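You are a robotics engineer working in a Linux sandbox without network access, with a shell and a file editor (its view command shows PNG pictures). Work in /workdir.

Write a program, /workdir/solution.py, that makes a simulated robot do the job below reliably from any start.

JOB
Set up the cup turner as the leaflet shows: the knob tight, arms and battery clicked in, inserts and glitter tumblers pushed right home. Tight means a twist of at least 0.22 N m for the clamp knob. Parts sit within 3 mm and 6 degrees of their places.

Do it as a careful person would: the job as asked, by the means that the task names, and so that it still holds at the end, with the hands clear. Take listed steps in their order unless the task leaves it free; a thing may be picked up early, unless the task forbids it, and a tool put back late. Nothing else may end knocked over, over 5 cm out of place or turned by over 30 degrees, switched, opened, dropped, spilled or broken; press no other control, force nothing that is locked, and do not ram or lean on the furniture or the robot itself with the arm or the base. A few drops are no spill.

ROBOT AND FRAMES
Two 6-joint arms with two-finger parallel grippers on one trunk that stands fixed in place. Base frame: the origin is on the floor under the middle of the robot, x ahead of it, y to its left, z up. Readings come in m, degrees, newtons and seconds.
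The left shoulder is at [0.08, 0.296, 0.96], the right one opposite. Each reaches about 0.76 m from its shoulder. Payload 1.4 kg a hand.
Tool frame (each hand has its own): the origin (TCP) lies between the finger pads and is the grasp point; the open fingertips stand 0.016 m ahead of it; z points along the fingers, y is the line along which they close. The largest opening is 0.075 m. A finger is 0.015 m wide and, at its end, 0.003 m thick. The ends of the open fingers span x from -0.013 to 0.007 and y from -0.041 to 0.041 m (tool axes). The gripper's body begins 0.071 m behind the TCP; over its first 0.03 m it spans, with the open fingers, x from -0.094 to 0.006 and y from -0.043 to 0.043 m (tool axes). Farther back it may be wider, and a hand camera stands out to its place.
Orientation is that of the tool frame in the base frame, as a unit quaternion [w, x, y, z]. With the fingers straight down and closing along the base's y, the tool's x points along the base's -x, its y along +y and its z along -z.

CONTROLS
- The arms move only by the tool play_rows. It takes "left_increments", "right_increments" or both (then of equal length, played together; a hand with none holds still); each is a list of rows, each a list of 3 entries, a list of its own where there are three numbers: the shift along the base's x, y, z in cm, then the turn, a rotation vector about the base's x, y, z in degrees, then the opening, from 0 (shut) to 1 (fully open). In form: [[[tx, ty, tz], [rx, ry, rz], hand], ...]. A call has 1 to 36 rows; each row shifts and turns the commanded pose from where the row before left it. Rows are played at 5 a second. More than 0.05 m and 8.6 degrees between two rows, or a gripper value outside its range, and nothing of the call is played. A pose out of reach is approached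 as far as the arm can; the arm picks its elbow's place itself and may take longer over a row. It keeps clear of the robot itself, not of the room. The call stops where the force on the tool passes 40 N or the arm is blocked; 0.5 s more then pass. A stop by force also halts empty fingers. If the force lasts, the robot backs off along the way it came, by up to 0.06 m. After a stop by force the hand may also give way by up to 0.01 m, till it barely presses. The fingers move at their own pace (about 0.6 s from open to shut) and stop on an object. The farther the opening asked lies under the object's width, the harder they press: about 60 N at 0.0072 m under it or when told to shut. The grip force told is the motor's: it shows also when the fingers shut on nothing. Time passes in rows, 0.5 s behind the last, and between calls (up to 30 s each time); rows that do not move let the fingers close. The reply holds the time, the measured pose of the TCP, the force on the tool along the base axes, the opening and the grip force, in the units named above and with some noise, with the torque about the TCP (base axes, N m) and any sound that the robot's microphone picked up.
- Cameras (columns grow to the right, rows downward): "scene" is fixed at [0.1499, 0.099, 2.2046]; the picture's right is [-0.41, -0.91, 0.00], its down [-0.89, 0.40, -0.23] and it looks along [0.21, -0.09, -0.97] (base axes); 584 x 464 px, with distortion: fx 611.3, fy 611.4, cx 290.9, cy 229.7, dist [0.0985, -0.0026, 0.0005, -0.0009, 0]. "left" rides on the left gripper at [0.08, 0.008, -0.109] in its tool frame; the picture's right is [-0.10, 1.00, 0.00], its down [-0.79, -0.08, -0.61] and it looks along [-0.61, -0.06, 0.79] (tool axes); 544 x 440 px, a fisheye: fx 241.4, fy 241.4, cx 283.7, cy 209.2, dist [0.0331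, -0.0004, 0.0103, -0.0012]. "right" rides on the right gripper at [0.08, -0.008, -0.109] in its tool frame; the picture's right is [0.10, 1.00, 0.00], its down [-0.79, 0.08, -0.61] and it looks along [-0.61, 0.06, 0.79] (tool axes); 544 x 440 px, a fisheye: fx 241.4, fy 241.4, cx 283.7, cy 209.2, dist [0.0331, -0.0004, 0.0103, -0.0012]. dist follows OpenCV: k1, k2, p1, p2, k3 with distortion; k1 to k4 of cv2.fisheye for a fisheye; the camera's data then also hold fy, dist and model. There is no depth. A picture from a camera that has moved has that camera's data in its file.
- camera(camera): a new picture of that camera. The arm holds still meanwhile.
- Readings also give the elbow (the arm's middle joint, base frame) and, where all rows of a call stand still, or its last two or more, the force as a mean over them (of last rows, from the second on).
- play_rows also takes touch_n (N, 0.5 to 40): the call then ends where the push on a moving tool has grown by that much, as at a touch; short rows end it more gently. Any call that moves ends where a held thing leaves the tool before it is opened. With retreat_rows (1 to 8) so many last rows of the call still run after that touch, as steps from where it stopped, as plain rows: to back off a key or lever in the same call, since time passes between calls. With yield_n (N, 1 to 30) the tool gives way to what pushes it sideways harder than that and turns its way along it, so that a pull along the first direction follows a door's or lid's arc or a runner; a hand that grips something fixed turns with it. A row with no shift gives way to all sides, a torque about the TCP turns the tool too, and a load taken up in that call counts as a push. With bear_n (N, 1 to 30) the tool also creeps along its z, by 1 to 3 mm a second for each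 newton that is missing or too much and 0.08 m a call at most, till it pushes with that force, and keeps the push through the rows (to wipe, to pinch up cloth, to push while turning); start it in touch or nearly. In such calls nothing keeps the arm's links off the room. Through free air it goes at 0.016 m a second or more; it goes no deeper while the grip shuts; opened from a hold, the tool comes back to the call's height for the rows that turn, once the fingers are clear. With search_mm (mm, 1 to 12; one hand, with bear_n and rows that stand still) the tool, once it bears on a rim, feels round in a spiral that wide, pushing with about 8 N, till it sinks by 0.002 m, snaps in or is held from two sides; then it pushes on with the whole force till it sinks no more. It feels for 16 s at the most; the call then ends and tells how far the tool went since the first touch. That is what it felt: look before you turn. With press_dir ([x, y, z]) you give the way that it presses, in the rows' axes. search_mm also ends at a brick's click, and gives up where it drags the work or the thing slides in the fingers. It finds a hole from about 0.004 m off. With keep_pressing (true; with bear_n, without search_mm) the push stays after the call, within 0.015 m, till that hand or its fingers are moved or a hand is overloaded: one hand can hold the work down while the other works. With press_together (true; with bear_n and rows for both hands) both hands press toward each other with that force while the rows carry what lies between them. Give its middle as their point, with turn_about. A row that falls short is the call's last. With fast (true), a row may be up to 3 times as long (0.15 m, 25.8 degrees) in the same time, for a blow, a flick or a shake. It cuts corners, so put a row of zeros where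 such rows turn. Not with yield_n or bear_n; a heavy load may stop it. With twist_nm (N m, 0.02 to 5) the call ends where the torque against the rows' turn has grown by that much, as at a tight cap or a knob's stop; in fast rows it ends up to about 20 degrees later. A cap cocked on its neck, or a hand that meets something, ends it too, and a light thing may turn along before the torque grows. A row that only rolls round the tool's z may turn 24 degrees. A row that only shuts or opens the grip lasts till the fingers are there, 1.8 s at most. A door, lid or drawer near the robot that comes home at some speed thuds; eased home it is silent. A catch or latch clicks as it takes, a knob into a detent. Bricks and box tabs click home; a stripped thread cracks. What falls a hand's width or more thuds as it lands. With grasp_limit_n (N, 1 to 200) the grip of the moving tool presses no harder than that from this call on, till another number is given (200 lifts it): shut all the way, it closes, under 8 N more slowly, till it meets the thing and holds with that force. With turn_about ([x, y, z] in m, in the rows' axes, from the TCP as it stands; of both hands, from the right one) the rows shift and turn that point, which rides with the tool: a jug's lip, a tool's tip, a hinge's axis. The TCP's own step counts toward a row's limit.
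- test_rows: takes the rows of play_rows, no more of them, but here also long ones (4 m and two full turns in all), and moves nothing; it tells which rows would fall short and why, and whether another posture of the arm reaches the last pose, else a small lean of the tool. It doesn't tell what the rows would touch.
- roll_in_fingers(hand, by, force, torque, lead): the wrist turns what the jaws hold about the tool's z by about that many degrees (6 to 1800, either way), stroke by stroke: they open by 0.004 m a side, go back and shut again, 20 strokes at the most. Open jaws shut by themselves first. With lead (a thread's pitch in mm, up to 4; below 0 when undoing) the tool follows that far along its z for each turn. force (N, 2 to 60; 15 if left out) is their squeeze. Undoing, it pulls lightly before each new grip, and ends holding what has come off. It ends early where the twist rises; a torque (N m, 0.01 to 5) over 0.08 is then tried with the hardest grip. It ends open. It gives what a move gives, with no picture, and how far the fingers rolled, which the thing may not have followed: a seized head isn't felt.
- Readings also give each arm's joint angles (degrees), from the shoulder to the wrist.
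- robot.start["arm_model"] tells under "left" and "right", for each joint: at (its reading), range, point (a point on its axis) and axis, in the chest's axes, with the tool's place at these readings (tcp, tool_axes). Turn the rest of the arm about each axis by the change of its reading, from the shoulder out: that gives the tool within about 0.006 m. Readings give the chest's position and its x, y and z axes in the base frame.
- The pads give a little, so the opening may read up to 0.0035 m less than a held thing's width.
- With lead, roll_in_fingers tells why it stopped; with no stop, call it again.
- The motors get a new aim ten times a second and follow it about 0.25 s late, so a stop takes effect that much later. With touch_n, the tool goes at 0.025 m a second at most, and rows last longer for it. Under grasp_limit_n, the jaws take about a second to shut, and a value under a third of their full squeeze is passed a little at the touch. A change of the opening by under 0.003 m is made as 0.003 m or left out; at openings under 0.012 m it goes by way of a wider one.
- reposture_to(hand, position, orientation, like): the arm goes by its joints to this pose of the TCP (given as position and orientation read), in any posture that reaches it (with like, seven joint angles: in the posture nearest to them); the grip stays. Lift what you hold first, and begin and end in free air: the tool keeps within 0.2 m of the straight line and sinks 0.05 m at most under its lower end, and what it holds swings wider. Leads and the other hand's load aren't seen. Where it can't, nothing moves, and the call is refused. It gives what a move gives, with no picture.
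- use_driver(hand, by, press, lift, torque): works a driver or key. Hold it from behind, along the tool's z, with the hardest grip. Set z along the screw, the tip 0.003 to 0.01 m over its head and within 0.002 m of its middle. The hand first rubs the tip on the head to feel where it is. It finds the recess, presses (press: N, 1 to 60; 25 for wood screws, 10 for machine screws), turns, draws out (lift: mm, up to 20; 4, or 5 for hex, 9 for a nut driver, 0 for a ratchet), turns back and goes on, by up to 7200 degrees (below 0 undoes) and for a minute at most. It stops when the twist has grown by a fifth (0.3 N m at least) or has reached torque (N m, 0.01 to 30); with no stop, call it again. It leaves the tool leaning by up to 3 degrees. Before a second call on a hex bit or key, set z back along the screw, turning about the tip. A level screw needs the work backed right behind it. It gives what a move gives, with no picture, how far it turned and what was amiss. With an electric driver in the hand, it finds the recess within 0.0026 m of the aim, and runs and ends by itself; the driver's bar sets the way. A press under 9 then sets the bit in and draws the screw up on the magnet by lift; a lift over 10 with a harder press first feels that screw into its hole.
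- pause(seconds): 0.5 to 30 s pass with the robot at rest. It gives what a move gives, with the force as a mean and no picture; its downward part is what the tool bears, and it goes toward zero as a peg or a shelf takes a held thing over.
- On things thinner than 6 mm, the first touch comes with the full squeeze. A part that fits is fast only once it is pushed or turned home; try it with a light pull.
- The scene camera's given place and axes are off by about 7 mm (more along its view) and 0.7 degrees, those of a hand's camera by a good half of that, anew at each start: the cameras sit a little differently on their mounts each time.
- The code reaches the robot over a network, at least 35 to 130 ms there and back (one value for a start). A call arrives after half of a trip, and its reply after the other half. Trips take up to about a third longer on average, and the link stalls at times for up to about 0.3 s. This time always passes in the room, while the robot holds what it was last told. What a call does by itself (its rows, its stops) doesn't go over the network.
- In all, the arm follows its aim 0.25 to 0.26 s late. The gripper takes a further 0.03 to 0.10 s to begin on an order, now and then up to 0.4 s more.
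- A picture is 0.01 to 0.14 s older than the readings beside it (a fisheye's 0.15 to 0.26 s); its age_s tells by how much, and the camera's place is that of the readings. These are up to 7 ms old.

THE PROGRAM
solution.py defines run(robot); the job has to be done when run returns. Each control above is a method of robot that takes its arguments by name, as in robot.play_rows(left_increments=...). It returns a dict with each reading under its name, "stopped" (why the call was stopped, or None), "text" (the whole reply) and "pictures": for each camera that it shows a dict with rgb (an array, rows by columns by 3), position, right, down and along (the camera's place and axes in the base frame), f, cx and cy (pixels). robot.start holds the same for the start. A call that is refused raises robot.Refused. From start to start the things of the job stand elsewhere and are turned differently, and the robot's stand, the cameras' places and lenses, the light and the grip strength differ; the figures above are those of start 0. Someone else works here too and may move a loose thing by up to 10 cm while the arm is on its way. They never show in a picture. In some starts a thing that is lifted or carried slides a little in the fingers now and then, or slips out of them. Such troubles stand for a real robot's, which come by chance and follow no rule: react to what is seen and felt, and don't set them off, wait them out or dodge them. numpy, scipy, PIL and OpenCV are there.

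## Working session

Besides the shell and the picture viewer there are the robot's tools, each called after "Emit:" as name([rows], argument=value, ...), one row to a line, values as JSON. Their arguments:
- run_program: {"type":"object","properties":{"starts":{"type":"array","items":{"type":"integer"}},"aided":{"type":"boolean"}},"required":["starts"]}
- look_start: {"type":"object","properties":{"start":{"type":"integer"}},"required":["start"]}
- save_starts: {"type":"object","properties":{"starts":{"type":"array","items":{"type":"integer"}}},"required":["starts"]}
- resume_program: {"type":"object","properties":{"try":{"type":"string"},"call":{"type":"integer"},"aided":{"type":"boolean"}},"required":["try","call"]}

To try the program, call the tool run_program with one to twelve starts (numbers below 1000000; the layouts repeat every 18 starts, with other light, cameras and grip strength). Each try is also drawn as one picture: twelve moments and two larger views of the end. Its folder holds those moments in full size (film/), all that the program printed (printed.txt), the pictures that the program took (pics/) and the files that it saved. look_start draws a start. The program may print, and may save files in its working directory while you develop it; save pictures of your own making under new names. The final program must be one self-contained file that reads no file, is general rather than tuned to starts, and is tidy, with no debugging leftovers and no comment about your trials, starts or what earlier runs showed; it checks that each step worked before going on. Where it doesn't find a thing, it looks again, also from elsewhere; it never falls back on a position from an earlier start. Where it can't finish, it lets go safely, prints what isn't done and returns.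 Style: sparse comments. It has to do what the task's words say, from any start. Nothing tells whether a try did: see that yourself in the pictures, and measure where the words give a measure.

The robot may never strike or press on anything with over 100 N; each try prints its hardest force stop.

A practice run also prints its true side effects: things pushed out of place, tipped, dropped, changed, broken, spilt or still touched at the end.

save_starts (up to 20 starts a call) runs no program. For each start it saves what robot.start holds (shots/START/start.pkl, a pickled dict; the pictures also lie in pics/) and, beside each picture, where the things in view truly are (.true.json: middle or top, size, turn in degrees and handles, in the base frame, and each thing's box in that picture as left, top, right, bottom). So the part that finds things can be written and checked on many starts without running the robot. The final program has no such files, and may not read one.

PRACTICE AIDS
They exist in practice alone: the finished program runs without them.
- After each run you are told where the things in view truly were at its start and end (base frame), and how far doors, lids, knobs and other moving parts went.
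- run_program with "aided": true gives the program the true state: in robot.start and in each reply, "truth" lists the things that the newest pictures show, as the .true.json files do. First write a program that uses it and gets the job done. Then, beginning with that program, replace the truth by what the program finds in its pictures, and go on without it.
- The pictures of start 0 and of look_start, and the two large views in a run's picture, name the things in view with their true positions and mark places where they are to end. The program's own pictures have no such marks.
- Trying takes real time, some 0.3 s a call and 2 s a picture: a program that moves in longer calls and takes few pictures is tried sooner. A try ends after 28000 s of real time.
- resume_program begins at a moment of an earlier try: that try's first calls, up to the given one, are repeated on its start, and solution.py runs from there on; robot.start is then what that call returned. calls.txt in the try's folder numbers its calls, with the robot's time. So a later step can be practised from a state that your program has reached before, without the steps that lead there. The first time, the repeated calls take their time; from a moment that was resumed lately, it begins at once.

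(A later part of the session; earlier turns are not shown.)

```bash
cd /workdir; cat dev/p7_job.py | head -420
```

```text
# ---------------------------------------------------------------- handling parts

def squeezed(local, grasp):
    """A part's pose in the hand once the pads have squared and centred it."""
    point = apply(local @ grasp, (0, 0, PAD_AHEAD * MM))
    return pose(point * (1, 0, 1), rot(np.cross((local @ grasp)[:3, 1], EY))) @ pose(-point) @ local


class Handler:
    """Takes parts up, carries them and puts them down."""

    def __init__(self, world):
        self.world, self.planner, self.base = world, Planner(world), world.base

    def grip(self, part, move):
        """Shut the hand on a part; tells False if the part turns out to lie elsewhere."""
        world, hand = self.world, move.hand

        def tool():
            return part.T @ move.grasp

        world.park(world.other(hand))
        hand.preshape(move.width + 2 * move.room)
        hand.shunned.append(tool())
        world.travel(hand, moved(tool(), HOVER * EZ))
        found = inspect(world, hand, part)
        if found:
            hand.creep(tool(), -EZ, (35, 22, 12))
            part.slack = resting(part.T, 1.5, 1.5, 0.1 if part is self.base else 1)
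            found = world.look(hand, part).shows(part) > 0.33 or inspect(world, hand, part)
        if found:
            hand.creep(tool(), -EZ, (5, 1.5, 0))
            hand.jaws(0)
            LOG("GRIP", part.kind, "%.1f of %.1f" % (hand.width / MM, move.width / MM), P6(inv(tool()) @ hand.T))
            if abs(hand.width - move.width) > (5 * MM if move.width > 6 * MM else 3 * MM) or hand.width < 0.4 * MM:
                part.lost = True
                raise Trouble("the %s hand missed the %s" % (hand.side, part.kind))
            hand.hold(part)
        hand.shunned.pop()
        return found

    def take(self, part, move):
        hand = move.hand
        if self.grip(part, move):
            part.local = squeezed(part.local, move.grasp)
            if part.kind == "knob" and hand.width < 30 * MM < move.width:
                part.local = part.local @ turn(EZ, 30)
            hand.hold(part)
            hand.rise(HOVER, speed=0.015)
            self.world.look(hand)

    def release(self, hand, room, parent=None):
        hand.jaws(hand.width + 2 * room + 1 * MM)
        part = hand.drop()
        part.attach(parent)
        hand.rise(HOVER)
        return part

    def put(self, hand, place, room):
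        world, part = self.world, hand.held
        LOG("PUT", part.kind, P6(inv(world.board.T) @ place.T), describe(place.T @ inv(part.local)))
        world.travel(hand, moved(place.T @ inv(part.local), 0.03 * EZ))
        before = part.local
        world.look(hand)
        if gap(before, part.local)[1] > 10:
            raise Trouble("the %s has slid in the fingers" % part.kind)
        hand.creep(place.T @ inv(part.local), -EZ, (18, 10, 5, 1.5, -1.5))
        self.release(hand, room)
        part.T = place.T
        inspect(world, hand, part)

    def nudge(self, part):
        """Drag or push a part a little way, to where it can be taken."""
        world, start = self.world, part.T
        hand, tool, opening, by = plan_nudge(self.planner, part)
        LOG("NUDGE", part.kind, hand.side, describe(tool), opening / MM, by / MM)
        world.park(world.other(hand))
        hand.preshape(opening)
        hand.shunned.append(tool)
        world.travel(hand, moved(tool, 0.03 * EZ))
        if inspect(world, hand, part):
            tool = moved(tool, (part.T - start)[:3, 3] * (1, 1, 0))
            hand.creep(tool, -EZ, (18, 9, 3, 0))
            hand.jaws(0)
            hand.follow(line(tool, moved(tool, by)), 0.005)
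            hand.jaws(opening)
            hand.step(-3 * MM * unit(by))
            hand.rise(HOVER)
            part.T = moved(part.T, by * (1, 1, 0))
            inspect(world, hand, part)
        hand.shunned.pop()

    def fetch(self, part, goals):
        """Get a part into a hand that can take it to one of the goals; gives the hand, that place and its room."""
        for _ in range(7):
            planned = []
            if part.lost:
                seek(self.world, part)
            if not isinstance(part.parent, Hand):
                move = self.planner.next_move(part, goals())
                if move:
                    planned = [move.place] * (not move.place.final)
                    self.take(part, move)
                else:
                    self.nudge(part)
            if isinstance(part.parent, Hand):
                hand = part.parent
                place, room = self.planner.onward(hand, lambda: planned, goals)
                if place.final:
                    return hand, place, room
                if not planned:
                    hand.shunned += [place.T @ inv(part.local) for place in goals()[:24]]
                self.put(hand, place, room)
        raise Trouble("the %s can't be got hold of" % part.kind)

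    def set_aside(self, part, path):
        """Take a part off the base's path, to where it will be easy to mount from."""
        keep_out = [new_part("base", T) for T in path[::4] + path[-1:]]
        later = [place for seat in seats(keep_out[-1]) if seat.kind == part.kind for place in seat.places()]
        self.put(*self.fetch(part, lambda: self.planner.rated(part, self.planner.stops(part, keep_out, True, 24), later)))

    def drag_base(self, path):
        """Slide the base along the path by its post, with some of its weight taken up."""
        move, path = plan_drag(self.planner, path)
        LOG("DRAG", move.hand.side, describe(self.base.T @ move.grasp), len(path), P6(inv(self.world.board.T) @ path[-1]))
        if self.grip(self.base, move):
            hand, grasp = move.hand, inv(self.base.local)
            hand.step(0.007 * EZ, speed=0.004)
            lift = (hand.T @ inv(grasp))[2, 3] - path[0][2, 3]
            hand.follow([moved(T @ grasp, lift * EZ) for T in path], 0.01)
            hand.step(-0.007 * EZ, speed=0.004)
            hand.relax()
            self.release(hand, move.room)
            self.base.T = path[-1]
            inspect(self.world, hand, self.base)
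            LOG("DRAGGED", P6(inv(self.world.board.T) @ self.base.T))

    def arrange_base(self):
        """Bring the base to where both hands can work on it, clearing its way first."""
        for _ in range(10):
            path, blocking = plan_base(self.world)
            if blocking:
                self.set_aside(blocking[0], path)
            elif path:
                self.drag_base(path)
            else:
                break

    def glance(self, hand, *sought):
        self.base.slack = resting(self.base.T, 1.5, 0.8, 0.05)
        return self.world.look(hand, self.base, *sought)

    def watch(self, hand, *sought):
        """Look at the base and these parts; it is trouble if the base has been moved, or a held part has slid."""
        view = self.glance(hand, *sought)
        if not hand.firm:
            raise Trouble("the %s has slid in the fingers" % hand.held.kind)
        if view.shows(self.base) < 0.35 and not inspect(self.world, hand, self.base):
            raise Trouble("the base has been moved")
        return view


# ---------------------------------------------------------------- the job

POCKETED = {"motor": (49.6, 46, 62), "battery": (44, 30, 42)}
HOPS = ((2.7, 0), (-2.7, 0), (0, 2.5), (0, -2.5), (5, 0), (-5, 0))
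TIGHT = 0.36


class Job(Handler):
    def __init__(self, world):
        super().__init__(world)
        self.seats, self.entering = seats(self.base), None

    def line_up(self, hand, seat, aim):
        """Bring the held part to aim, given in its seat's frame, looking on the way."""
        part, under = hand.held, [seat.on.part] if seat.on else []

        def tool():
            return seat.T @ aim @ inv(part.local)

        self.world.park(self.world.other(hand))
        before = np.array([moved(tool(), -0.016 * seat.direction + up * EZ) for up in (0.025, 0.012, 0)])
        room = clearance(swept(before, hand.skin()), self.world.lying(under), 8 * MM)
        self.world.travel(hand, before[(np.minimum(hand.reaches(before), 4) + room / MM).argmax()])
        self.watch(hand)
        hand.go(moved(tool(), -0.018 * seat.direction), speed=0.012)
        for marks in ((13, 9.5, 6.5), (4.5, 3, 1.5, 0)):
            self.watch(hand, *under)
            hand.creep(tool(), seat.direction, marks)
        LOG("LINED", seat.name, P6(inv(seat.T @ aim) @ part.T), describe(hand.T))

    def corner_in(self, hand, seat):
        """Dip one corner into the pocket, draw it into the pocket's corner and stand the part up there."""
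        def tipped(toward, degrees, inside, depth):
            corner = pose((toward - EZ) * POCKETED[seat.kind] / 2 * MM)
            lean = corner @ turn(np.cross(EZ, toward), degrees) @ inv(corner)
            return pose((seat.engaged - depth * MM) * EZ - toward * inside * MM) @ lean

        def tool(*stage):
            return seat.T @ tipped(*stage) @ inv(hand.held.local)

        def handiness(toward):
            tools = np.array([tool(toward, 6, 0, depth) for depth in (5, -10, -30)])
            room = clearance(swept(tools, np.vstack([finger_skin(hand.width), BODY_SKIN])), self.world.lying()).min()
            return min(hand.reaches(tools).min(), 30) + 6 * min(room / MM, 5)

        corner = max((np.array([x, y, 0]) for x in (1, -1) for y in (1, -1)), key=handiness)
        LOG("CORNER", corner, "%.0f" % handiness(corner))
        self.line_up(hand, seat, tipped(corner, 6, 2, -2))
        self.entering = seat
        lead = hand.aim @ inv(hand.read)
        for stage in ((6, 2, 5), (6, -6, 5), (3, -6, 5), (0, -5, 6), (0, -2.5, 8), (0, 0, 9)):
            hand.play(hand.rows_along([lead @ hand.calibration.reading(tool(corner, *stage))], 0.003))
            LOG("  stage", stage, P6(inv(seat.T) @ hand.held.T))

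    def slide(self, hand, seat):
        """Push the held part in lightly. Where it meets the rim, try a little to the side, first of all the way
        that the camera judges worst; where it jams, circle. Tells whether it went in."""
        way, start, travel = seat.direction, hand.T, seat.offsets()[0]
        limit, newtons = (4.5, 1.5) if seat.kind in AXLE else (8, 3)
        sight = seat.part.T[:3, 3] - (hand.T @ hand.mount)[:3, 3]
        across = unit(np.cross(way, sight))
        hops = [(np.cross(across, way) * a + across * b) * MM for a, b in HOPS]
        for hop in [None] + (hops if travel > seat.engaged > 5 * MM else []):
            if hop is not None:
                hand.creep(moved(start, hop), way, (1.5, 1.5, 0))
            push = Push(hand, way, seat.part.T[:3, 3])
            run = travel - (push.origin - start[:3, 3]) @ way
            for radius in (2, 3.5, 5, 0):
                push.until(limit, run + 8 * MM, newtons)
                short = run - push.gained
                if short < seat.catch + 4 * MM or not radius or short > seat.engaged - 4 * MM and radius > 2:
                    break
                push.circle(radius * MM)
            if seat.kind == "battery" and push.depth > run - 6 * MM:
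                push.until(24, run + 20 * MM, 4)
            push.ease()
            LOG("  hop", hop is not None and hop / MM, "short %.1f" % (short / MM))
            if short < max(seat.enough, seat.engaged - 5 * MM):
                break
        view = self.glance(hand)
        seen = view.shows(self.base) > 0.35 or relocate(self.world, self.base, [view], self.base.T[:3, 3])
        LOG("SLID", seat.name, "travel %.1f" % (travel / MM), "offsets %.1f %.1f %.1f" % tuple(np.divide(seat.offsets(), (MM, MM, 1))), seen)
        return self.world.link.clicked or seen and seat.offsets()[0] < seat.enough and seat.offsets()[1] < 0.012

    def insert(self, seat):
        hand, place, room = self.fetch(seat.part, seat.places)
        self.world.link.clicked = False
        if seat.kind in POCKETED:
            self.corner_in(hand, seat)
        else:
            self.line_up(hand, seat, pose(-(seat.engaged + 2 * MM) * seat.way, (inv(seat.T) @ place.T)[:3, :3]))
            self.entering = seat
        if not self.slide(hand, seat):
            hand.step(-seat.direction * (max(seat.engaged - seat.offsets()[0], 0) + 0.018), speed=0.006)
            self.entering = None
            raise Trouble("the %s didn't go in" % seat.name)
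        self.entering, seat.fast, seat.presses = None, self.world.link.clicked, 0
        self.release(hand, room, self.base)
        self.examine(seat, hand)

    def examine(self, seat, hand):
        """Measure how a part sits; one that isn't in its seat is loose again."""
        part, same = seat.part, seat.nearest(seat.part.T)
        part.T = seat.T @ pose(-seat.way * max(seat.offsets()[0], 0)) @ same
        mm, degrees = (0.4, 0.6) if seat.kind in AXLE else (0.5, (1, 1, 8)) if seat.kind == "knob" else (1.5, 1.5)
        part.slack = spread(np.where(seat.way, 2.5, mm), degrees, inv(same))
        quality = self.watch(hand, part).shows(part)
        if quality < 0.35:
            part.attach(None)
            inspect(self.world, hand, part)
        short, aside, angle = seat.offsets()
        leeway = 3 if seat.fast or seat.kind in AXLE + ("knob",) else 1
        inside = short < max(3 * MM, seat.engaged - 3 * MM) and aside < leeway * 2.6 * MM and angle < leeway * 5
        part.attach(self.base if inside else None)
        LOG("SITS", seat.name, "%.2f" % quality, "offsets %.1f %.1f %.1f" % (short / MM, aside / MM, angle), inside, seat.fast)

    def tighten(self, seat):
        """Screw the knob down in strokes, and at last by small steps till the twist has risen enough."""
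        world, knob = self.world, seat.part
        phase = turn(EZ, heading(knob.local[:3, 0]))

        def axis():
            return seat.T @ shift(z=7.5) @ phase

        hand, grasp, span = plan_turning(world, axis())
        LOG("TURN", hand.side, describe(axis() @ grasp), span)
        world.park(world.other(hand))
        hand.preshape(0.044)
        hand.shunned.append(axis() @ grasp)
        world.travel(hand, moved(axis() @ grasp, 0.03 * EZ))
        free, wary = [], False
        for count in range(3600 // span):
            if count % 4 == 0:
                knob.slack = spread((0.3, 0.3, 1.5), (0.3, 0.3, 8))
                self.watch(hand, knob)
            hand.creep(axis() @ grasp, -EZ, (12, 4, 0) if count == 0 else (0,))
            hand.jaws(0)
            if not 0.025 < hand.width < 0.036:
                raise Trouble("the hand missed the knob")
            lead, start = inv(hand.read) @ hand.aim, hand.T

            def aims(first, last):
                return [hand.calibration.reading(T) @ lead for T in stroke(axis(), grasp, first, last, 1.5)[1:]]

            def turned():
                return wrap(heading(start[:3, 1]) - heading(hand.T[:3, 1]))

            twists = []
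            if not wary:
                wary = bool(hand.play(hand.rows_along(aims(0, -span), 0.02), twist_nm=0.2)["stopped"])
                free += [hand.twist] * (not wary)
            for angle in np.arange(max(turned(), 0) + 4, span + 12, 3) if wary else ():
                hand.play(hand.rows_along(aims(1 - angle, -angle), 0.02), rest=1)
                twists.append(hand.twist - np.median(free[-5:] or [0.1]))
                seat.fast = len(twists) > 2 and np.median(twists[-3:]) > TIGHT
                if seat.fast:
                    break
            LOG("  stroke", count, "w%.1f" % (hand.width / MM), "turned %.0f" % turned(), "Mz %.2f" % hand.twist, *["%.2f" % t for t in twists])
            wary, angle = wary and np.median(twists[-3:] or [1]) > 0.1, turned()
            knob.local = moved(knob.local, -EZ * np.clip(seat.offsets()[0], 0, angle / 360 * MM)) @ turn(EZ, -angle)
            if twists:
                hand.relax()
            hand.jaws(0.044)
            if seat.fast:
                break
            phase = phase @ turn(EZ, wrap(-angle, 60))
            hand.go(*stroke(axis(), grasp, -angle - wrap(-angle, 60), 0), speed=0.02)
        hand.shunned.pop()
        hand.rise(HOVER)
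        self.examine(seat, hand)

    def touch(self, hand, tool, way, *sought):
        """Bring the fingertips to just short of tool(), the pose in which they touch."""
        hand.preshape(TIPS)
        hand.shunned.append(tool())
        self.world.travel(hand, moved(tool(), -0.018 * way))
        self.watch(hand, *sought)
        hand.creep(tool(), way, (12, 8, 4.5))
        hand.shunned.pop()
        return apply(hand.T, (0, 0, 0.016))

    def push_home(self, seat):
        """Push a part onto its axle with the fingertips, while the other hand holds the turner down."""
        world, part = self.world, seat.part
        tail = apply(part.T, (part.shape.corners[:, 0].min(), 0, 0)) + 0.014 * EZ * (seat.kind == "insert")
        run = max(seat.offsets()[0], 0)
        hand, tool, hold = plan_press(world, seat, tail, run)
        LOG("PRESS", hand.side, describe(tool), describe(hold), P6(inv(self.base.T) @ hold))
        helper, tool, hold = world.other(hand), inv(part.T) @ tool, inv(self.base.T) @ hold
        world.park(hand)
        brace = Push(helper, -EZ, self.touch(helper, lambda: self.base.T @ hold, -EZ))
        brace.until(27, 0.03, 6)
        push = Push(hand, seat.direction, self.touch(hand, lambda: part.T @ tool, seat.direction), brace)
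        push.until(27 if seat.catch else 16, run + 0.035, 2.8)
        self.pressed(seat, push)
        brace.ease()
        helper.rise(0.04)
        hand.step(0.035 * EZ - 0.01 * seat.direction)
        self.examine(seat, hand)

    def press_down(self, seat):
        part = seat.part
        hand, tool = plan_top_press(self.world, part, apply(part.T, (0, 0, part.shape.corners[:, 2].max())))
        LOG("PRESS", hand.side, describe(tool))
        tool = inv(part.T) @ tool
        self.world.park(self.world.other(hand))
        push = Push(hand, -EZ, self.touch(hand, lambda: part.T @ tool, -EZ))
        push.until(34, 0.035, 4)
        self.pressed(seat, push)
        hand.rise(0.035)
        self.examine(seat, hand)

    def pressed(self, seat, push):
        """End a push. A catch that stays silent under two hard pushes had taken before."""
        seat.presses += push.force > (22 if seat.catch else 12) or push.hand.load > 33
        seat.fast = self.world.link.clicked or seat.presses > bool(seat.catch)
        self.world.link.clicked = False
        push.ease(0.005)
        seat.part.T = moved(seat.part.T, seat.direction * seat.offsets()[0] * seat.fast)

    def home(self, seat):
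        if seat.part is None or seat.part.parent is not self.base:
            return False
        if seat.catch:
            return seat.fast and seat.offsets()[0] < 2.5 * MM
        return seat.offsets()[0] < (1.5 if seat.kind in AXLE and not seat.fast else 3) * MM

    def work_on(self, seat):
        if seat.part.parent is not self.base:
            if len(self.world.group(self.base)) == 1 and not isinstance(seat.part.parent, Hand):
                self.arrange_base()
            self.insert(seat)
        elif seat.kind == "knob":
            self.tighten(seat)
        elif seat.kind in AXLE:
            self.push_home(seat)
        else:
            self.press_down(seat)

    def recover(self, seat, failures):
        """Free the hands after trouble, and find out how things stand."""
        world, entering, self.entering = self.world, self.entering, None
        for hand in world.hands:
            if hand.held and (entering or hand.held is self.base):
                hand.relax()
                self.release(hand, 5 * MM, entering and self.base)
            elif hand.T[2, 3] < TABLE_LEVEL + 0.17:
                if not hand.held and hand.opening == 0:
                    hand.jaws(hand.width + 0.012)
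                hand.go(world.raised(hand, hand.T, hand.T[2, 3] + 0.04), speed=0.01)
            if not hand.firm:
                self.put(hand, *self.planner.onward(hand))
        hand = peek(world, apply(self.base.T, (0, 0, 0.04)), hidden=world.group(self.base))
        if hand:
            inspect(world, hand, self.base)
            if seat.part.parent is self.base:
                self.examine(seat, hand)
```

```bash
cd /workdir; sed -n 420,500p dev/p7_job.py; cat dev/lab.py; cat dev/p6a_seats.py dev/p6b_push.py dev/p6c_base.py dev/p6d_nudge.py
```

```text
                self.examine(seat, hand)
        for hand in world.hands:
            if hand.held and (failures % 3 == 0 or hand.held is not seat.part):
                hand.shunned.append(seat.T @ seat.nearest(hand.held.T) @ inv(hand.held.local))
                self.put(hand, *self.planner.onward(hand))
        for part in world.parts:
            if part.lost:
                seek(world, part)

    def mount(self, seat):
        taken = [other.part for other in self.seats]
        loose = [part for part in self.world.parts if part.kind == seat.kind and part not in taken]
        seat.part = seat.part or max(loose, key=lambda part: part.T[1, 3])
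        failures, shaken = 0, False
        for _ in range(16):
            try:
                if shaken:
                    self.recover(seat, failures)
                shaken = False
                if self.home(seat):
                    LOG("HOME", seat.name)
                    return
                self.work_on(seat)
            except Trouble as trouble:
                print("%s: %s" % (seat.name, trouble))
                LOG("TROUBLE", seat.name, trouble)
                failures, shaken = failures + 1, True
        raise Trouble("the %s could not be fitted" % seat.name)

    def check(self):
        """Look once more at the parts that the later steps could have nudged."""
        for seat in self.seats[-3:]:
            hand = peek(self.world, seat.part.T[:3, 3], hidden=[seat.part])
            if hand:
                self.examine(seat, hand)
            self.mount(seat)

    def finish(self):
        """Put down what is held and take both hands out of the way."""
        for hand in self.world.hands:
            try:
                if hand.held:
                    self.put(hand, *self.planner.onward(hand))
                self.world.park(hand)
            except Trouble as trouble:
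                print(trouble)


def run(robot):
    world = World(robot)
    TRUTH(world, "start")
    try:
        survey(world)
    except Trouble as trouble:
        print("Nothing is done:", trouble)
        return
    job = Job(world)
    try:
        for seat in job.seats:
            job.mount(seat)
        job.check()
    except Trouble as trouble:
        print("Stopped:", trouble)
    job.finish()
    left = [seat.name for seat in job.seats if not job.home(seat)]
    print("Not done: " + ", ".join(left) if left else "The cup turner is set up.")
    TRUTH(world, "end")

import pickle,time,sys,traceback
_f=open('log.txt','w')
np.set_printoptions(precision=1,suppress=True,linewidth=200)
class Skip(Exception):pass
class Abort(Exception):pass
_tr=[0];CAP=2200
def LOG(*a):
    print(*a,file=_f,flush=True)
    if a[0]=='TROUBLE':
        _tr[0]+=1
        if 'base is nowhere' in str(a[2]):raise Abort()
        if _tr[0]>=4:raise Skip()
_mount=Job.mount
def mount(self,seat):
    _tr[0]=0
    if seat.on and not self.home(seat.on):return
    try:_mount(self,seat)
    except Skip:
        LOG('SKIP',seat.name);_tr[0]=-99
        try:self.recover(seat,3)
        except Trouble as t:LOG('SKIP2',t)
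    LOG('TIME',seat.name,self.world.link.last['t'])
    if (seat.kind in('motor','bar','knob') or any(p.lost for p in self.world.parts)) and not self.home(seat):raise Trouble('dev stop')
Job.mount=mount
_check=Job.check
Job.check=lambda self:_check(self) if all(self.home(s) for s in self.seats) else None
def P6(T): return '[%s|%s]'%(' '.join('%.1f'%v for v in T[:3,3]*1e3),' '.join('%.1f'%v for v in rotvec(T)/DEG))
def describe(T):
    z=T[:3,2];return 't%d/y%d'%(np.degrees(np.arccos(-z[2])),heading(-T[:3,0]))
def render(view,parts,scene,sc=2):
    im=cv2.resize((view.smooth[...,::-1]*255).astype(np.uint8),None,fx=sc,fy=sc,interpolation=cv2.INTER_CUBIC)
    e=Edges(view,parts,scene,4)
    if e.count:
        off,w=e.match(np.zeros(e.count),1.0)
        for (u,v),ww in zip(e.uv,w/np.maximum(e.weight,1e-6)):
            cv2.circle(im,(int(((u+.5)*sc-.5)*8),int(((v+.5)*sc-.5)*8)),6,(0,255,0) if ww>0.25 else (0,0,255),-1,cv2.LINE_AA,3)
    return np.ascontiguousarray(im[::-1,::-1])
_call=Link.call;_n=[0];_t=[0]
def call(self,name,**a):
    r=_call(self,name,**a);_n[0]+=1
    if name not in('camera','test_rows'):
        h=a.get('hand') or next((k[:-11] for k in a if 'incr' in k),'left')
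        o={k:(np.round(v,2).tolist() if not isinstance(v,(bool,str)) else v) for k,v in a.items() if 'incr' not in k}
        extra={k:v for k,v in r.items() if not k.startswith(("stopped","stops so far","the left tool","the right tool")) and k not in('text','truth','pictures','t','stopped','chest position','chest axes') and not k.startswith(('left_','right_','left j','right j'))}
        if h+'_position' in r:LOG('  #%d t%.0f'%(_n[0],r['t']),name[:4],h[0],len(a.get(h+'_increments',[])),o or '',np.array(r[h+'_position'])*1e3,'F',np.array(r[h+'_ft_force']),'M',r[h+'_torque'],'w%.1f g%.0f'%(r[h+'_width']*1e3,r[h+'_grip_force']),r['stopped'] or '',extra or '')
    if name=='test_rows' and 'fall short' in r['text']:
        _t[0]+=1
        if _t[0]%20==1:LOG('  test #%d'%_n[0],r['text'][r['text'].find('(row'):][:70])
    if r.get('t',0)>CAP and name=='play_rows':raise Abort()
    if name=='camera':self.truth=r.get('truth') or []
    return r
Link.call=call
NAMES={'base':'turner base','motor':'turner motor','bar':'clamp bar','knob':'clamp knob','pan':'drip pan','arm':'turner arm','insert':'cup insert','red':'glitter tumbler','blue':'glitter tumbler','battery':'battery pack','rest':'cup rest'}
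def true_base(w):
    b=[t for t in getattr(w.link,'truth',[]) if t['name']=='turner base']
    if b:return pose(b[0]['centre'])@turn(EZ,b[0]['yaw']+90)@shift(z=-59)
def against_truth(w,p):
    c=apply(p.T,p.shape.centre);ts=[t for t in getattr(w.link,'truth',[]) if t['name']==NAMES[p.kind]]
    if not ts:return ''
    B=true_base(w)
    if B is not None and p is not w.base and norm(c-w.base.T[:3,3])<0.2:
        c=apply(inv(w.base.T),c);t=min(ts,key=lambda t:norm(apply(inv(B),t['centre'])-c));e=apply(inv(B),t['centre'])
        return 'true(base) %s err %s t%s'%(e*1e3,(c-e)*1e3,t['tilt'])
    t=min(ts,key=lambda t:norm(t['centre']-c));return 'err %s y%s t%s'%((c-t['centre'])*1e3,t['yaw'],t['tilt'])
_look=World.look
def look(self,hand,*sought):
    t0=time.process_time();before=hand.T;g=hand.held.local if hand.held else None;old={p:p.T for p in sought}
    view=_look(self,hand,*sought)
    LOG(' look #%d'%_n[0],hand.side,'q%.2f'%view.quality,'corr',P6(inv(before)@hand.T),' '.join('%s:%d/%.2f'%(p.kind,*v) for p,v in view.seen.items() if v[0]>=10),'cpu%.1f'%(time.process_time()-t0))
    for p in sought:LOG('   sought',p.kind,'q%.2f'%view.seen.get(p,(0,0))[1],'moved',P6(inv(old[p])@p.T),against_truth(self,p))
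    if g is not None:LOG('   held q%.2f'%view.held_quality,'moved',P6(inv(g)@hand.held.local),against_truth(self,hand.held))
    cv2.imwrite('v%04d.jpg'%_n[0],render(view,[self.board]+self.known()+view.own[:2]+view.own[3:],self.fixtures[:2]+self.known()),[1,80])
    return view
World.look=look
def TRUTH(w,tag):
    if 'truth' not in w.link.robot.start:return
    w.link.call('camera',camera='scene');B=true_base(w)
    if B is not None:LOG('TRUTH',tag,P6(B),'; '.join('%s %s y%.0f t%s'%(t['name'].split()[-1],(apply(inv(B),t['centre'])*1e3).round(),wrap(t['yaw']+90-heading(B[:3,0])),t['tilt']) for t in w.link.truth))
_run=run
def run(robot):
    try:_run(robot)
    except Abort:LOG('ABORT')
    except Exception:
        LOG('CRASH',traceback.format_exc());raise
    finally:LOG('END cpu %.0f calls %d'%(time.process_time(),_n[0]))

# ---------------------------------------------------------------- where the parts belong

SHAFT_Z, BAR_TOP = POCKET_FLOOR + 40, POCKET_FLOOR + 72
ARM_X = -15.2
INSERT_X = ARM_X - 2.6 - 26
TUMBLER_X = INSERT_X - 26 - 4 + 50
AXLE = ("arm", "insert", "red", "blue")


class Seat:
    """A part's place on the base and the way it goes in. It slides in over the length engaged (mm), the last
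    of which (catch) it has to be screwed or snapped; on is the seat that it hangs on. It may be let go when it is
    no more than enough short of home."""

    def __init__(self, base, name, kind, at, way, engaged, catch=0.0, on=None):
        self.base, self.name, self.kind, self.local, self.way, self.on = base, name, kind, shift(*at), way, on
        self.engaged, self.catch = engaged * MM, catch * MM
        self.enough = 7 * MM if kind == "pan" else max(self.catch + 4 * MM, self.engaged - 0.015)
        self.part, self.fast, self.presses = None, False, 0

    @property
    def T(self):
        if self.on is None or self.on.part is None:
            return self.base.T @ self.local
        return self.on.part.T @ inv(self.on.nearest(self.on.part.T)) @ inv(self.on.local) @ self.local

    @property
    def direction(self):
        return self.T[:3, :3] @ self.way

    def nearest(self, T):
        """Of the turns with which the part fits here, the one nearest to the pose T."""
        same = np.array(ALIKE.get(self.kind, [np.eye(4)]) if self.kind != "knob" else turns(EZ, 2))
        return same[(same[:, :3, :3] * (inv(self.T) @ T)[:3, :3]).sum((1, 2)).argmax()]

    def offsets(self):
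        """How far the part is short of home and beside its way (m), and how far it is turned (degrees)."""
        off = inv(self.T) @ self.part.T @ inv(self.nearest(self.part.T))
        along = off[:3, 3] @ self.way
        return -along, norm(off[:3, 3] - along * self.way), norm(rotvec(off)) / DEG

    def places(self):
        T, way = self.T, self.direction
        narrowest = 0.02 * (self.kind == "arm")  # held by its round neck, an arm rolls out of line with the square shaft
        return [Place(T @ same, way, self.engaged + 0.012, True, narrowest=narrowest) for same in SYMMETRIES[self.kind]]


def seats(base):
    """The leaflet's steps 2 to 9, in order."""
    def pair(name, kinds, x, z, *entry, on=(None, None)):
        return [Seat(base, side + name, kind, (x, y, z), *entry, on=under)
                for side, kind, y, under in zip(("left ", "right "), kinds, STATIONS, on)]

    motors = pair("motor", ["motor"] * 2, BLOCK_X, POCKET_FLOOR + 31, -EZ, 14)
    bar = Seat(base, "clamp bar", "bar", (BLOCK_X, POST_Y, BAR_TOP - 5), -EZ, 8)
    knob = Seat(base, "clamp knob", "knob", (BLOCK_X, POST_Y, BAR_TOP + 10.5), -EZ, 14, 5.5)
    pans = pair("drip pan", ["pan"] * 2, PAN_X, PLATE_TOP + 8.5, -EZ, 2)
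    arms = pair("arm", ["arm"] * 2, ARM_X, SHAFT_Z, EX, 17, 2.3, on=motors)
    inserts = pair("insert", ["insert"] * 2, INSERT_X, SHAFT_Z, EX, 50, on=arms)
    tumblers = pair("tumbler", ["red", "blue"], TUMBLER_X, SHAFT_Z, EX, 96, on=inserts)
    battery = Seat(base, "battery", "battery", (*DOCK, PLATE_TOP + 21), -EZ, 12, 2.5)
    return motors + [bar, knob] + pans + arms + inserts + tumblers + [battery]

# ---------------------------------------------------------------- pushing and turning

TIPS = 0.008
TIP_SKIN = np.vstack([finger_skin(TIPS), BODY_SKIN])
TIP_CORNERS = np.array(list(itertools.product((6.3, -5.7), (6.8, -6.8), [16]))) * MM
SHANK_SKIN = TIP_SKIN[TIP_SKIN[:, 2] < 0.008]
FLEX = 0.2  # the give that the motors' readings don't show, against the give that they do


def touching(point, way, yaw, tilt, roll):
    """The tool's pose when its fingertips, going along way, meet the point with their foremost edge."""
    T = leaning(point, yaw, tilt) @ turn(EZ, roll)
    corners = TIP_CORNERS @ T[:3, :3].T
    behind = (corners @ way).max() - corners @ way
    return moved(T, -np.average(corners + np.outer(behind, way), 0, np.exp(-behind / (3 * MM))))


class Push:
    """A straight push from where the hand is. The command is bent so that the force doesn't tilt the soft wrist.
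    A brace is the other hand's push that holds the work meanwhile."""

    def __init__(self, hand, way, point, brace=None):
        self.hand, self.way, self.point, self.brace = hand, way, point, brace
        self.rest, self.origin = hand.aim, hand.T[:3, 3]
        self.give = (hand.strained(hand.aim, way, point) - hand.aim)[:3, 3] @ way
        self.depth, self.force, self.going = 0.0, 0.0, 1.0

    def aim(self, also=0):
        at = self.way * self.depth
        return self.hand.strained(moved(self.rest, at), self.way * self.force + also, self.point + at)

    def play(self, detour=(), speed=0.004):
        """Carry out the push; what the tool falls short of its depth goes into the force."""
        beside = self.brace and (self.brace.hand, self.brace.aim(-0.4 * self.force * self.way))
        aims = [moved(self.aim(), by) for by in detour] or self.hand.rows_along([self.aim()], speed)
        self.hand.play(aims, beside=beside)
        short = self.depth - (self.hand.T[:3, 3] - self.origin) @ self.way
        self.depth, self.force = self.depth - short, self.force + short / self.give

    def advance(self, step):
        """Go a step further, or push the harder if the last step gained nothing."""
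        before = self.depth
        self.depth += self.going * step
        self.force += (1 - self.going) * step / self.give
        self.play()
        self.going = float(np.clip((self.depth - before) / step, 0, 1))
        LOG("    push %.1f/%.1f/%.0f" % (self.depth / MM, self.force, self.hand.load))

    def until(self, force, depth, newtons=1.5):
        """Advance, by steps of about so many newtons, up to a force, a depth or a click."""
        while self.force < force and self.depth < depth and self.hand.load < 34 and not self.hand.link.clicked:
            self.advance(np.clip(newtons * self.give, 0.0015, 0.006))

    def circle(self, radius):
        """Run round a circle while pressing, to find a hole or to free a jam."""
        across = radius * unit(np.cross(self.way, EY))
        self.play([rot(self.way * a * DEG) @ across for a in range(0, 361, 40)] + [np.zeros(3)])
        self.going = 1.0
        LOG("    circle %.1f/%.1f" % (self.depth / MM, self.force))

    @property
    def gained(self):
        return self.depth - FLEX * self.give * max(self.force, 0)

    def ease(self, back=0.0):
        self.depth, self.force = self.gained - back, 0.0
        self.play(speed=0.008)


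def best_poses(hand, options, stroke, obstacles):
    """Of the fingertip poses and their costs, those that the hand can have with these shifts, the best first."""
    poses, cost = map(np.array, zip(*options))
    shifted = [poses + pose(by) - np.eye(4) for by in stroke]
    room = np.min([hand.reaches(T) for T in shifted], 0)
    cost = np.where(room > 8, cost + 10 / np.maximum(room, 1), np.inf)
    for T in hand.shunned:
        cost += 2 * (norm(poses[:, :3, 3] - T[:3, 3], axis=1) < 0.012) * ((poses[:, :3, :3] * T[:3, :3]).sum((1, 2)) > 2.85)
    order = np.argsort(cost)[:min(400, np.isfinite(cost).sum())]
    if len(order):
        order = order[np.min([clearance(swept(T[order], SHANK_SKIN), obstacles) for T in shifted], 0) > 3 * MM]
    return poses[order], cost[order]


def plan_press(world, seat, tail, run):
    """Poses for one hand to push on a part's tail and for the other to hold the clamp bar down, near that line."""
    way, station = seat.direction, seat.local[1, 3] / MM
    obstacles = world.fixtures + world.lying()
    beside = [part for part in obstacles if not (part.parent is world.base and part.kind in AXLE
                                                 and abs(part.local[1, 3] / MM - station) < 20)]
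    holds = [(touching(apply(world.base.T, np.array((BLOCK_X + 4, POST_Y + y, BAR_TOP)) * MM), -EZ, yaw, tilt, roll),
              abs(POST_Y + y - station) / 40 + tilt / 40)
             for y in (-64, -48, -32, 32, 48, 64) for yaw in range(-90, 91, 15) for tilt in (0, 15, 30, 45) for roll in (-30, 0, 30)]
    pushes = [(touching(tail, way, heading(way) + yaw, tilt, roll), (yaw / 45) ** 2 + abs(tilt - 50) / 20 + abs(roll) / 60)
              for yaw in range(-60, 61, 15) for tilt in (38, 45, 52, 60) for roll in (-30, 0, 30)]
    pushes = [(T, cost) for T, cost in pushes if clearance(swept([T], SHANK_SKIN), [seat.part])[0] > 0.5 * MM]
    stroke, best = (-0.016 * way, (run + 0.004) * way), (np.inf,)
    for pusher in world.hands:
        helper = world.other(pusher)
        held, hold_cost = best_poses(helper, holds, (0 * EZ, 0.025 * EZ), obstacles)
        for T, push_cost in list(zip(*best_poses(pusher, pushes, stroke, beside)))[:10 * bool(len(held))]:
            ends = [moved(T, by) for by in stroke]
            bulk = [part for end in ends for part in gripper_parts(end, TIPS) + [new_part("wrist", end)]]
            room = np.minimum(clearance(swept(held, TIP_SKIN), bulk, 0.05), apart(helper.balls(held), pusher.balls(ends[1])))
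            cost = push_cost + np.where(room > 0.022, hold_cost - 20 * room, np.inf)
            if cost.min() < best[0]:
                best = cost.min(), pusher, T, held[cost.argmin()]
    if np.isinf(best[0]):
        raise Trouble("there is no way to push the %s home" % seat.name)
    return best[1:]


def plan_top_press(world, part, top):
    """The hand and its pose to press down on a part with the fingertips."""
    options = [(touching(top, -EZ, yaw, tilt, 0), tilt / 20) for yaw in range(-90, 91, 15) for tilt in (0, 10, 20, 30, 40)]
    found = [(cost, k, T) for k, hand in enumerate(world.hands)
             for T, cost in zip(*best_poses(hand, options, (-0.004 * EZ, 0.03 * EZ), world.fixtures + world.lying([part])))]
    if not found:
        raise Trouble("there is no way to press on the " + part.kind)
    _, k, T = min(found, key=lambda option: option[0])
    return world.hands[k], T


def stroke(axis, grasp, first, last, sink=0.0):
    """The tool's poses as it turns the grasp about the axis, sinking on the way."""
    shares = np.linspace(0, 1, int(abs(last - first) / 6) + 2)
    return np.array([axis @ shift(z=-sink * s) @ turn(EZ, first + s * (last - first)) @ grasp for s in shares])


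def plan_turning(world, axis):
    """A hand, a grasp across the knob's flats and the angle through which it can be turned clockwise."""
    options = []
    for hand, yaw, tilt, span in itertools.product(world.hands, range(30, 360, 60), range(-40, 41, 10), (120, 60)):
        grasp = leaning((0, 0, 0), yaw, tilt) @ shift(z=-PAD_AHEAD)
        tools = stroke(axis, grasp, 0, -span)
        if np.abs(np.diff(hand.linkage.inverse(tools), axis=0)).max() < 20 * DEG:
            options.append((awkwardness(hand, tools, 0.03).max() + abs(tilt) / 30 + 2 * (span == 60), len(options), hand, grasp, span))
    for cost, _, hand, grasp, span in sorted(options):
        points = swept(stroke(axis, grasp, 0, -span), np.vstack([finger_skin(0.045), BODY_SKIN]))
        if np.isfinite(cost) and clearance(points, world.fixtures + [p for p in world.lying() if p.kind != "knob"]).min() > 3 * MM:
            return hand, grasp, span
    raise Trouble("there is no way to turn the knob")


# ---------------------------------------------------------------- where to work on the base

def unhandiness(world, centres):
    """How hard the work would be with the base's middle at each of these points, square to the board."""
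    knob = centres + world.board.T[:3, :3] @ (BLOCK_X * MM, POST_Y * MM, 0)
    near, far = np.sort([norm((knob - hand.linkage.points[0])[:, :2], axis=1) for hand in world.hands], 0)
    overhang = -0.075 - apply(inv(world.board.T), centres)[:, 0]
    excess = np.array([(near - 0.48) / 0.02, (far - 0.58) / 0.04, (0.42 - centres[:, 0]) / 0.03, overhang / 0.025])
    return (np.maximum(excess, 0) ** 2).sum(0)


def plan_base(world):
    """A way (shift, then turn) to a handier place for the base, and the parts that lie in it; none if it stands well."""
    start, board = world.base.T, world.board.T
    yaw = wrap(heading(board[:3, 0]) - heading(start[:3, 0]))
    others = [part for part in world.lying(world.group(world.base))]
    outlines = [apply(part.T, SKINS[part.kind][::2]) for part in others]
    owner = np.repeat(np.arange(len(others)), [len(points) for points in outlines])
    outlines = np.vstack(outlines)[:, :2]
    fixed = np.array([part.kind in ("rest", "red", "blue", "insert") for part in others])

    def gaps(path):
        local = np.abs((outlines - path[:, None, :2, 3]) @ path[:, :2, :2])
        least = np.ones(len(others))
        np.minimum.at(least, owner, (local - (0.095, 0.118)).max(-1).min(0))
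        return least

    needed = np.minimum(gaps(start[None]) - 2 * MM, 9 * MM)
    centres = apply(board, np.array([(x, y, 0) for x in range(-110, 71, 10) for y in range(-80, 81, 10)]) * MM)
    costs = unhandiness(world, centres) + 5 * norm(centres - start[:3, 3], axis=1)
    best = (unhandiness(world, start[None, :3, 3])[0] - 2 + (yaw / 5) ** 2, [], [])
    for k in np.argsort(costs):
        for angle in [yaw] + [yaw - 360 * np.sign(yaw)] * int(abs(yaw) > 150):
            if costs[k] < best[0]:
                there = pose(centres[k], start[:3, :3])
                path = line(start, there, 0.008) + [there @ turn(EZ, a) for a in np.linspace(0, angle, int(abs(angle) / 4) + 2)[1:]]
                blocking = gaps(np.array(path)) < needed
                cost = costs[k] + 3 * blocking.sum() + 100 * (blocking & fixed).sum()
                if cost < best[0]:
                    best = cost, path, list(itertools.compress(others, blocking))
    return best[1:]


def plan_drag(planner, path):
    """The grasp on the post that takes the base furthest along the path, and that part of the path."""
    world, grasps = planner.world, planner.grasps["base"]
    path, options = np.array([world.base.T] + path), []
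    for hand in world.hands:
        for grasp in grasps.T[grasps.T[:, 2, 2] < -0.7]:
            costs = awkwardness(hand, path @ grasp, 0.03)
            jumps = np.abs(np.diff(hand.linkage.inverse(path @ grasp), axis=0, prepend=np.nan)).max(1) > 20 * DEG
            length = np.argmax(np.r_[(costs > 4) | jumps, True])
            if length > 1 and np.isfinite(awkwardness(hand, path[:1] @ grasp)[0]):
                options.append((costs[:length].max() + costs[0] - 0.5 * length, len(options), hand, grasp, length))
    for _, _, hand, grasp, length in sorted(options):
        if clearance(swept(path[:length] @ grasp, hand.skin()), world.fixtures + world.lying([world.base])).min() > 0.012:
            return Move(hand, grasp, 14 * MM, None, 8 * MM), list(path[1:length])
    raise Trouble("there is no way to move the base")


# ---------------------------------------------------------------- parts that lie where they can't be taken

CLEAR = 0.008  # how far the fingertips keep off a part before they push it


def nudges(planner, part):
    """The shifts that a part has room for, first those that leave it the easiest to take however it turns on the way."""
    world, skin, found = planner.world, apply(part.T, SKINS[part.kind]) + 3 * MM * EZ, []
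    obstacles = world.fixtures + world.lying([part])
    needed = min(clearance(skin[None], obstacles)[0], 2 * MM) - 0.5 * MM
    for T, far in itertools.product(turns(EZ, 30), (0.03, 0.05, 0.08)):
        by = T[:3, 0] * far
        there, middle = (apply(inv(world.board.T), part.T[:3, 3] + s * by)[:2] for s in (1, 0))
        brink = [(np.abs(p) - np.array(BOARD_SIZE) * MM / 2).max() for p in (there, middle)]
        if brink[0] < max(brink[1], -0.015) and clearance(skin + np.linspace(0, by, 9)[:, None], obstacles).min() > needed:
            places = [Place(pose(part.T[:3, 3] + by, (turn(EZ, a) @ part.T)[:3, :3])) for a in (-12, 0, 12)]
            cost = np.minimum(np.sort(planner.costs(part, places))[:, :8], 8).mean()
            found.append((cost + 20 * far - 2 * sum(planner.takeable(part, place, 15) for place in places), len(found), by))
    return [by for _, _, by in sorted(found)]


def skew_pinches(planner, part):
    """Grasps that may be turned off the part's faces, which is good enough to drag it by; the easiest first."""
    grasps, found = planner.grasps[part.kind], []
    pads = (grasps.T @ shift(z=PAD_AHEAD))[:, :3, 3]
    for hand, skew in itertools.product(planner.world.hands, range(-36, 37, 12)):
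        T = pose(pads) @ turn(part.T[2, :3], skew) @ pose(-pads) @ grasps.T
        costs = awkwardness(hand, part.T @ T) + grasps.cost + abs(skew) / 20
        found += [(costs[g], hand, T[g], grasps.width[g] + abs(skew) / 2 * MM) for g in np.nonzero(np.isfinite(costs))[0]]
    found = [option[1:] for option in sorted(found, key=lambda option: option[0])[:300]]
    return [(hand, grasp, width) for hand, grasp, width in found if planner.finger_room(hand, part, Place(part.T), grasp, width, [6])]


def side_push(world, part, by):
    """The hand and pose from which the fingertips can push a part by that much, if there is one."""
    way, heights = unit(by), apply(part.T, SKINS[part.kind])[:, 2]
    behind = np.r_[apply(part.T, part.shape.centre)[:2], heights.mean()] - 0.2 * way
    point = behind + way * (min(cast([part], behind, way[None])[0][0], 0.2) - CLEAR)
    options, height = [], heights.min() + max(3 * MM, 0.3 * np.ptp(heights) - 3 * MM)
    for yaw, tilt, roll in itertools.product(range(-180, 180, 20), (0, 15, 30, 45, 60), range(-90, 91, 30)):
        T = touching(point, way, yaw, tilt, roll)
        options.append((moved(T, (height - apply(T, TIP_CORNERS)[:, 2].min()) * EZ), tilt / 40 + abs(roll) / 60))
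    options = list(itertools.compress(options, clearance(swept([T for T, _ in options], TIP_SKIN), [part]) > 3 * MM))
    shifts = [0.03 * EZ, *np.linspace(0, by + CLEAR * way, 4)]
    found = [(cost, hand, T) for hand in world.hands * bool(options)
             for T, cost in zip(*best_poses(hand, options, shifts, world.fixtures + world.lying([part])))]
    return found and min(found, key=lambda option: option[0])[1:]


def plan_nudge(planner, part):
    """A way to shift a part that can't be taken: a hand, its pose and opening, and how far the hand moves."""
    pinches = skew_pinches(planner, part)
    for by in nudges(planner, part):
        there = Place(moved(part.T, by), unit(by), norm(by))
        for hand, grasp, width in pinches[:20]:
            if hand.reaches(there.T @ grasp) > 5 and planner.finger_room(hand, part, there, grasp, width, [6]):
                return hand, part.T @ grasp, width + 12 * MM, by + 2 * MM * EZ
        push = side_push(planner.world, part, by)
        if push:
            return (*push, TIPS, by + CLEAR * unit(by))
    raise Trouble("there is no way to take the " + part.kind)
```

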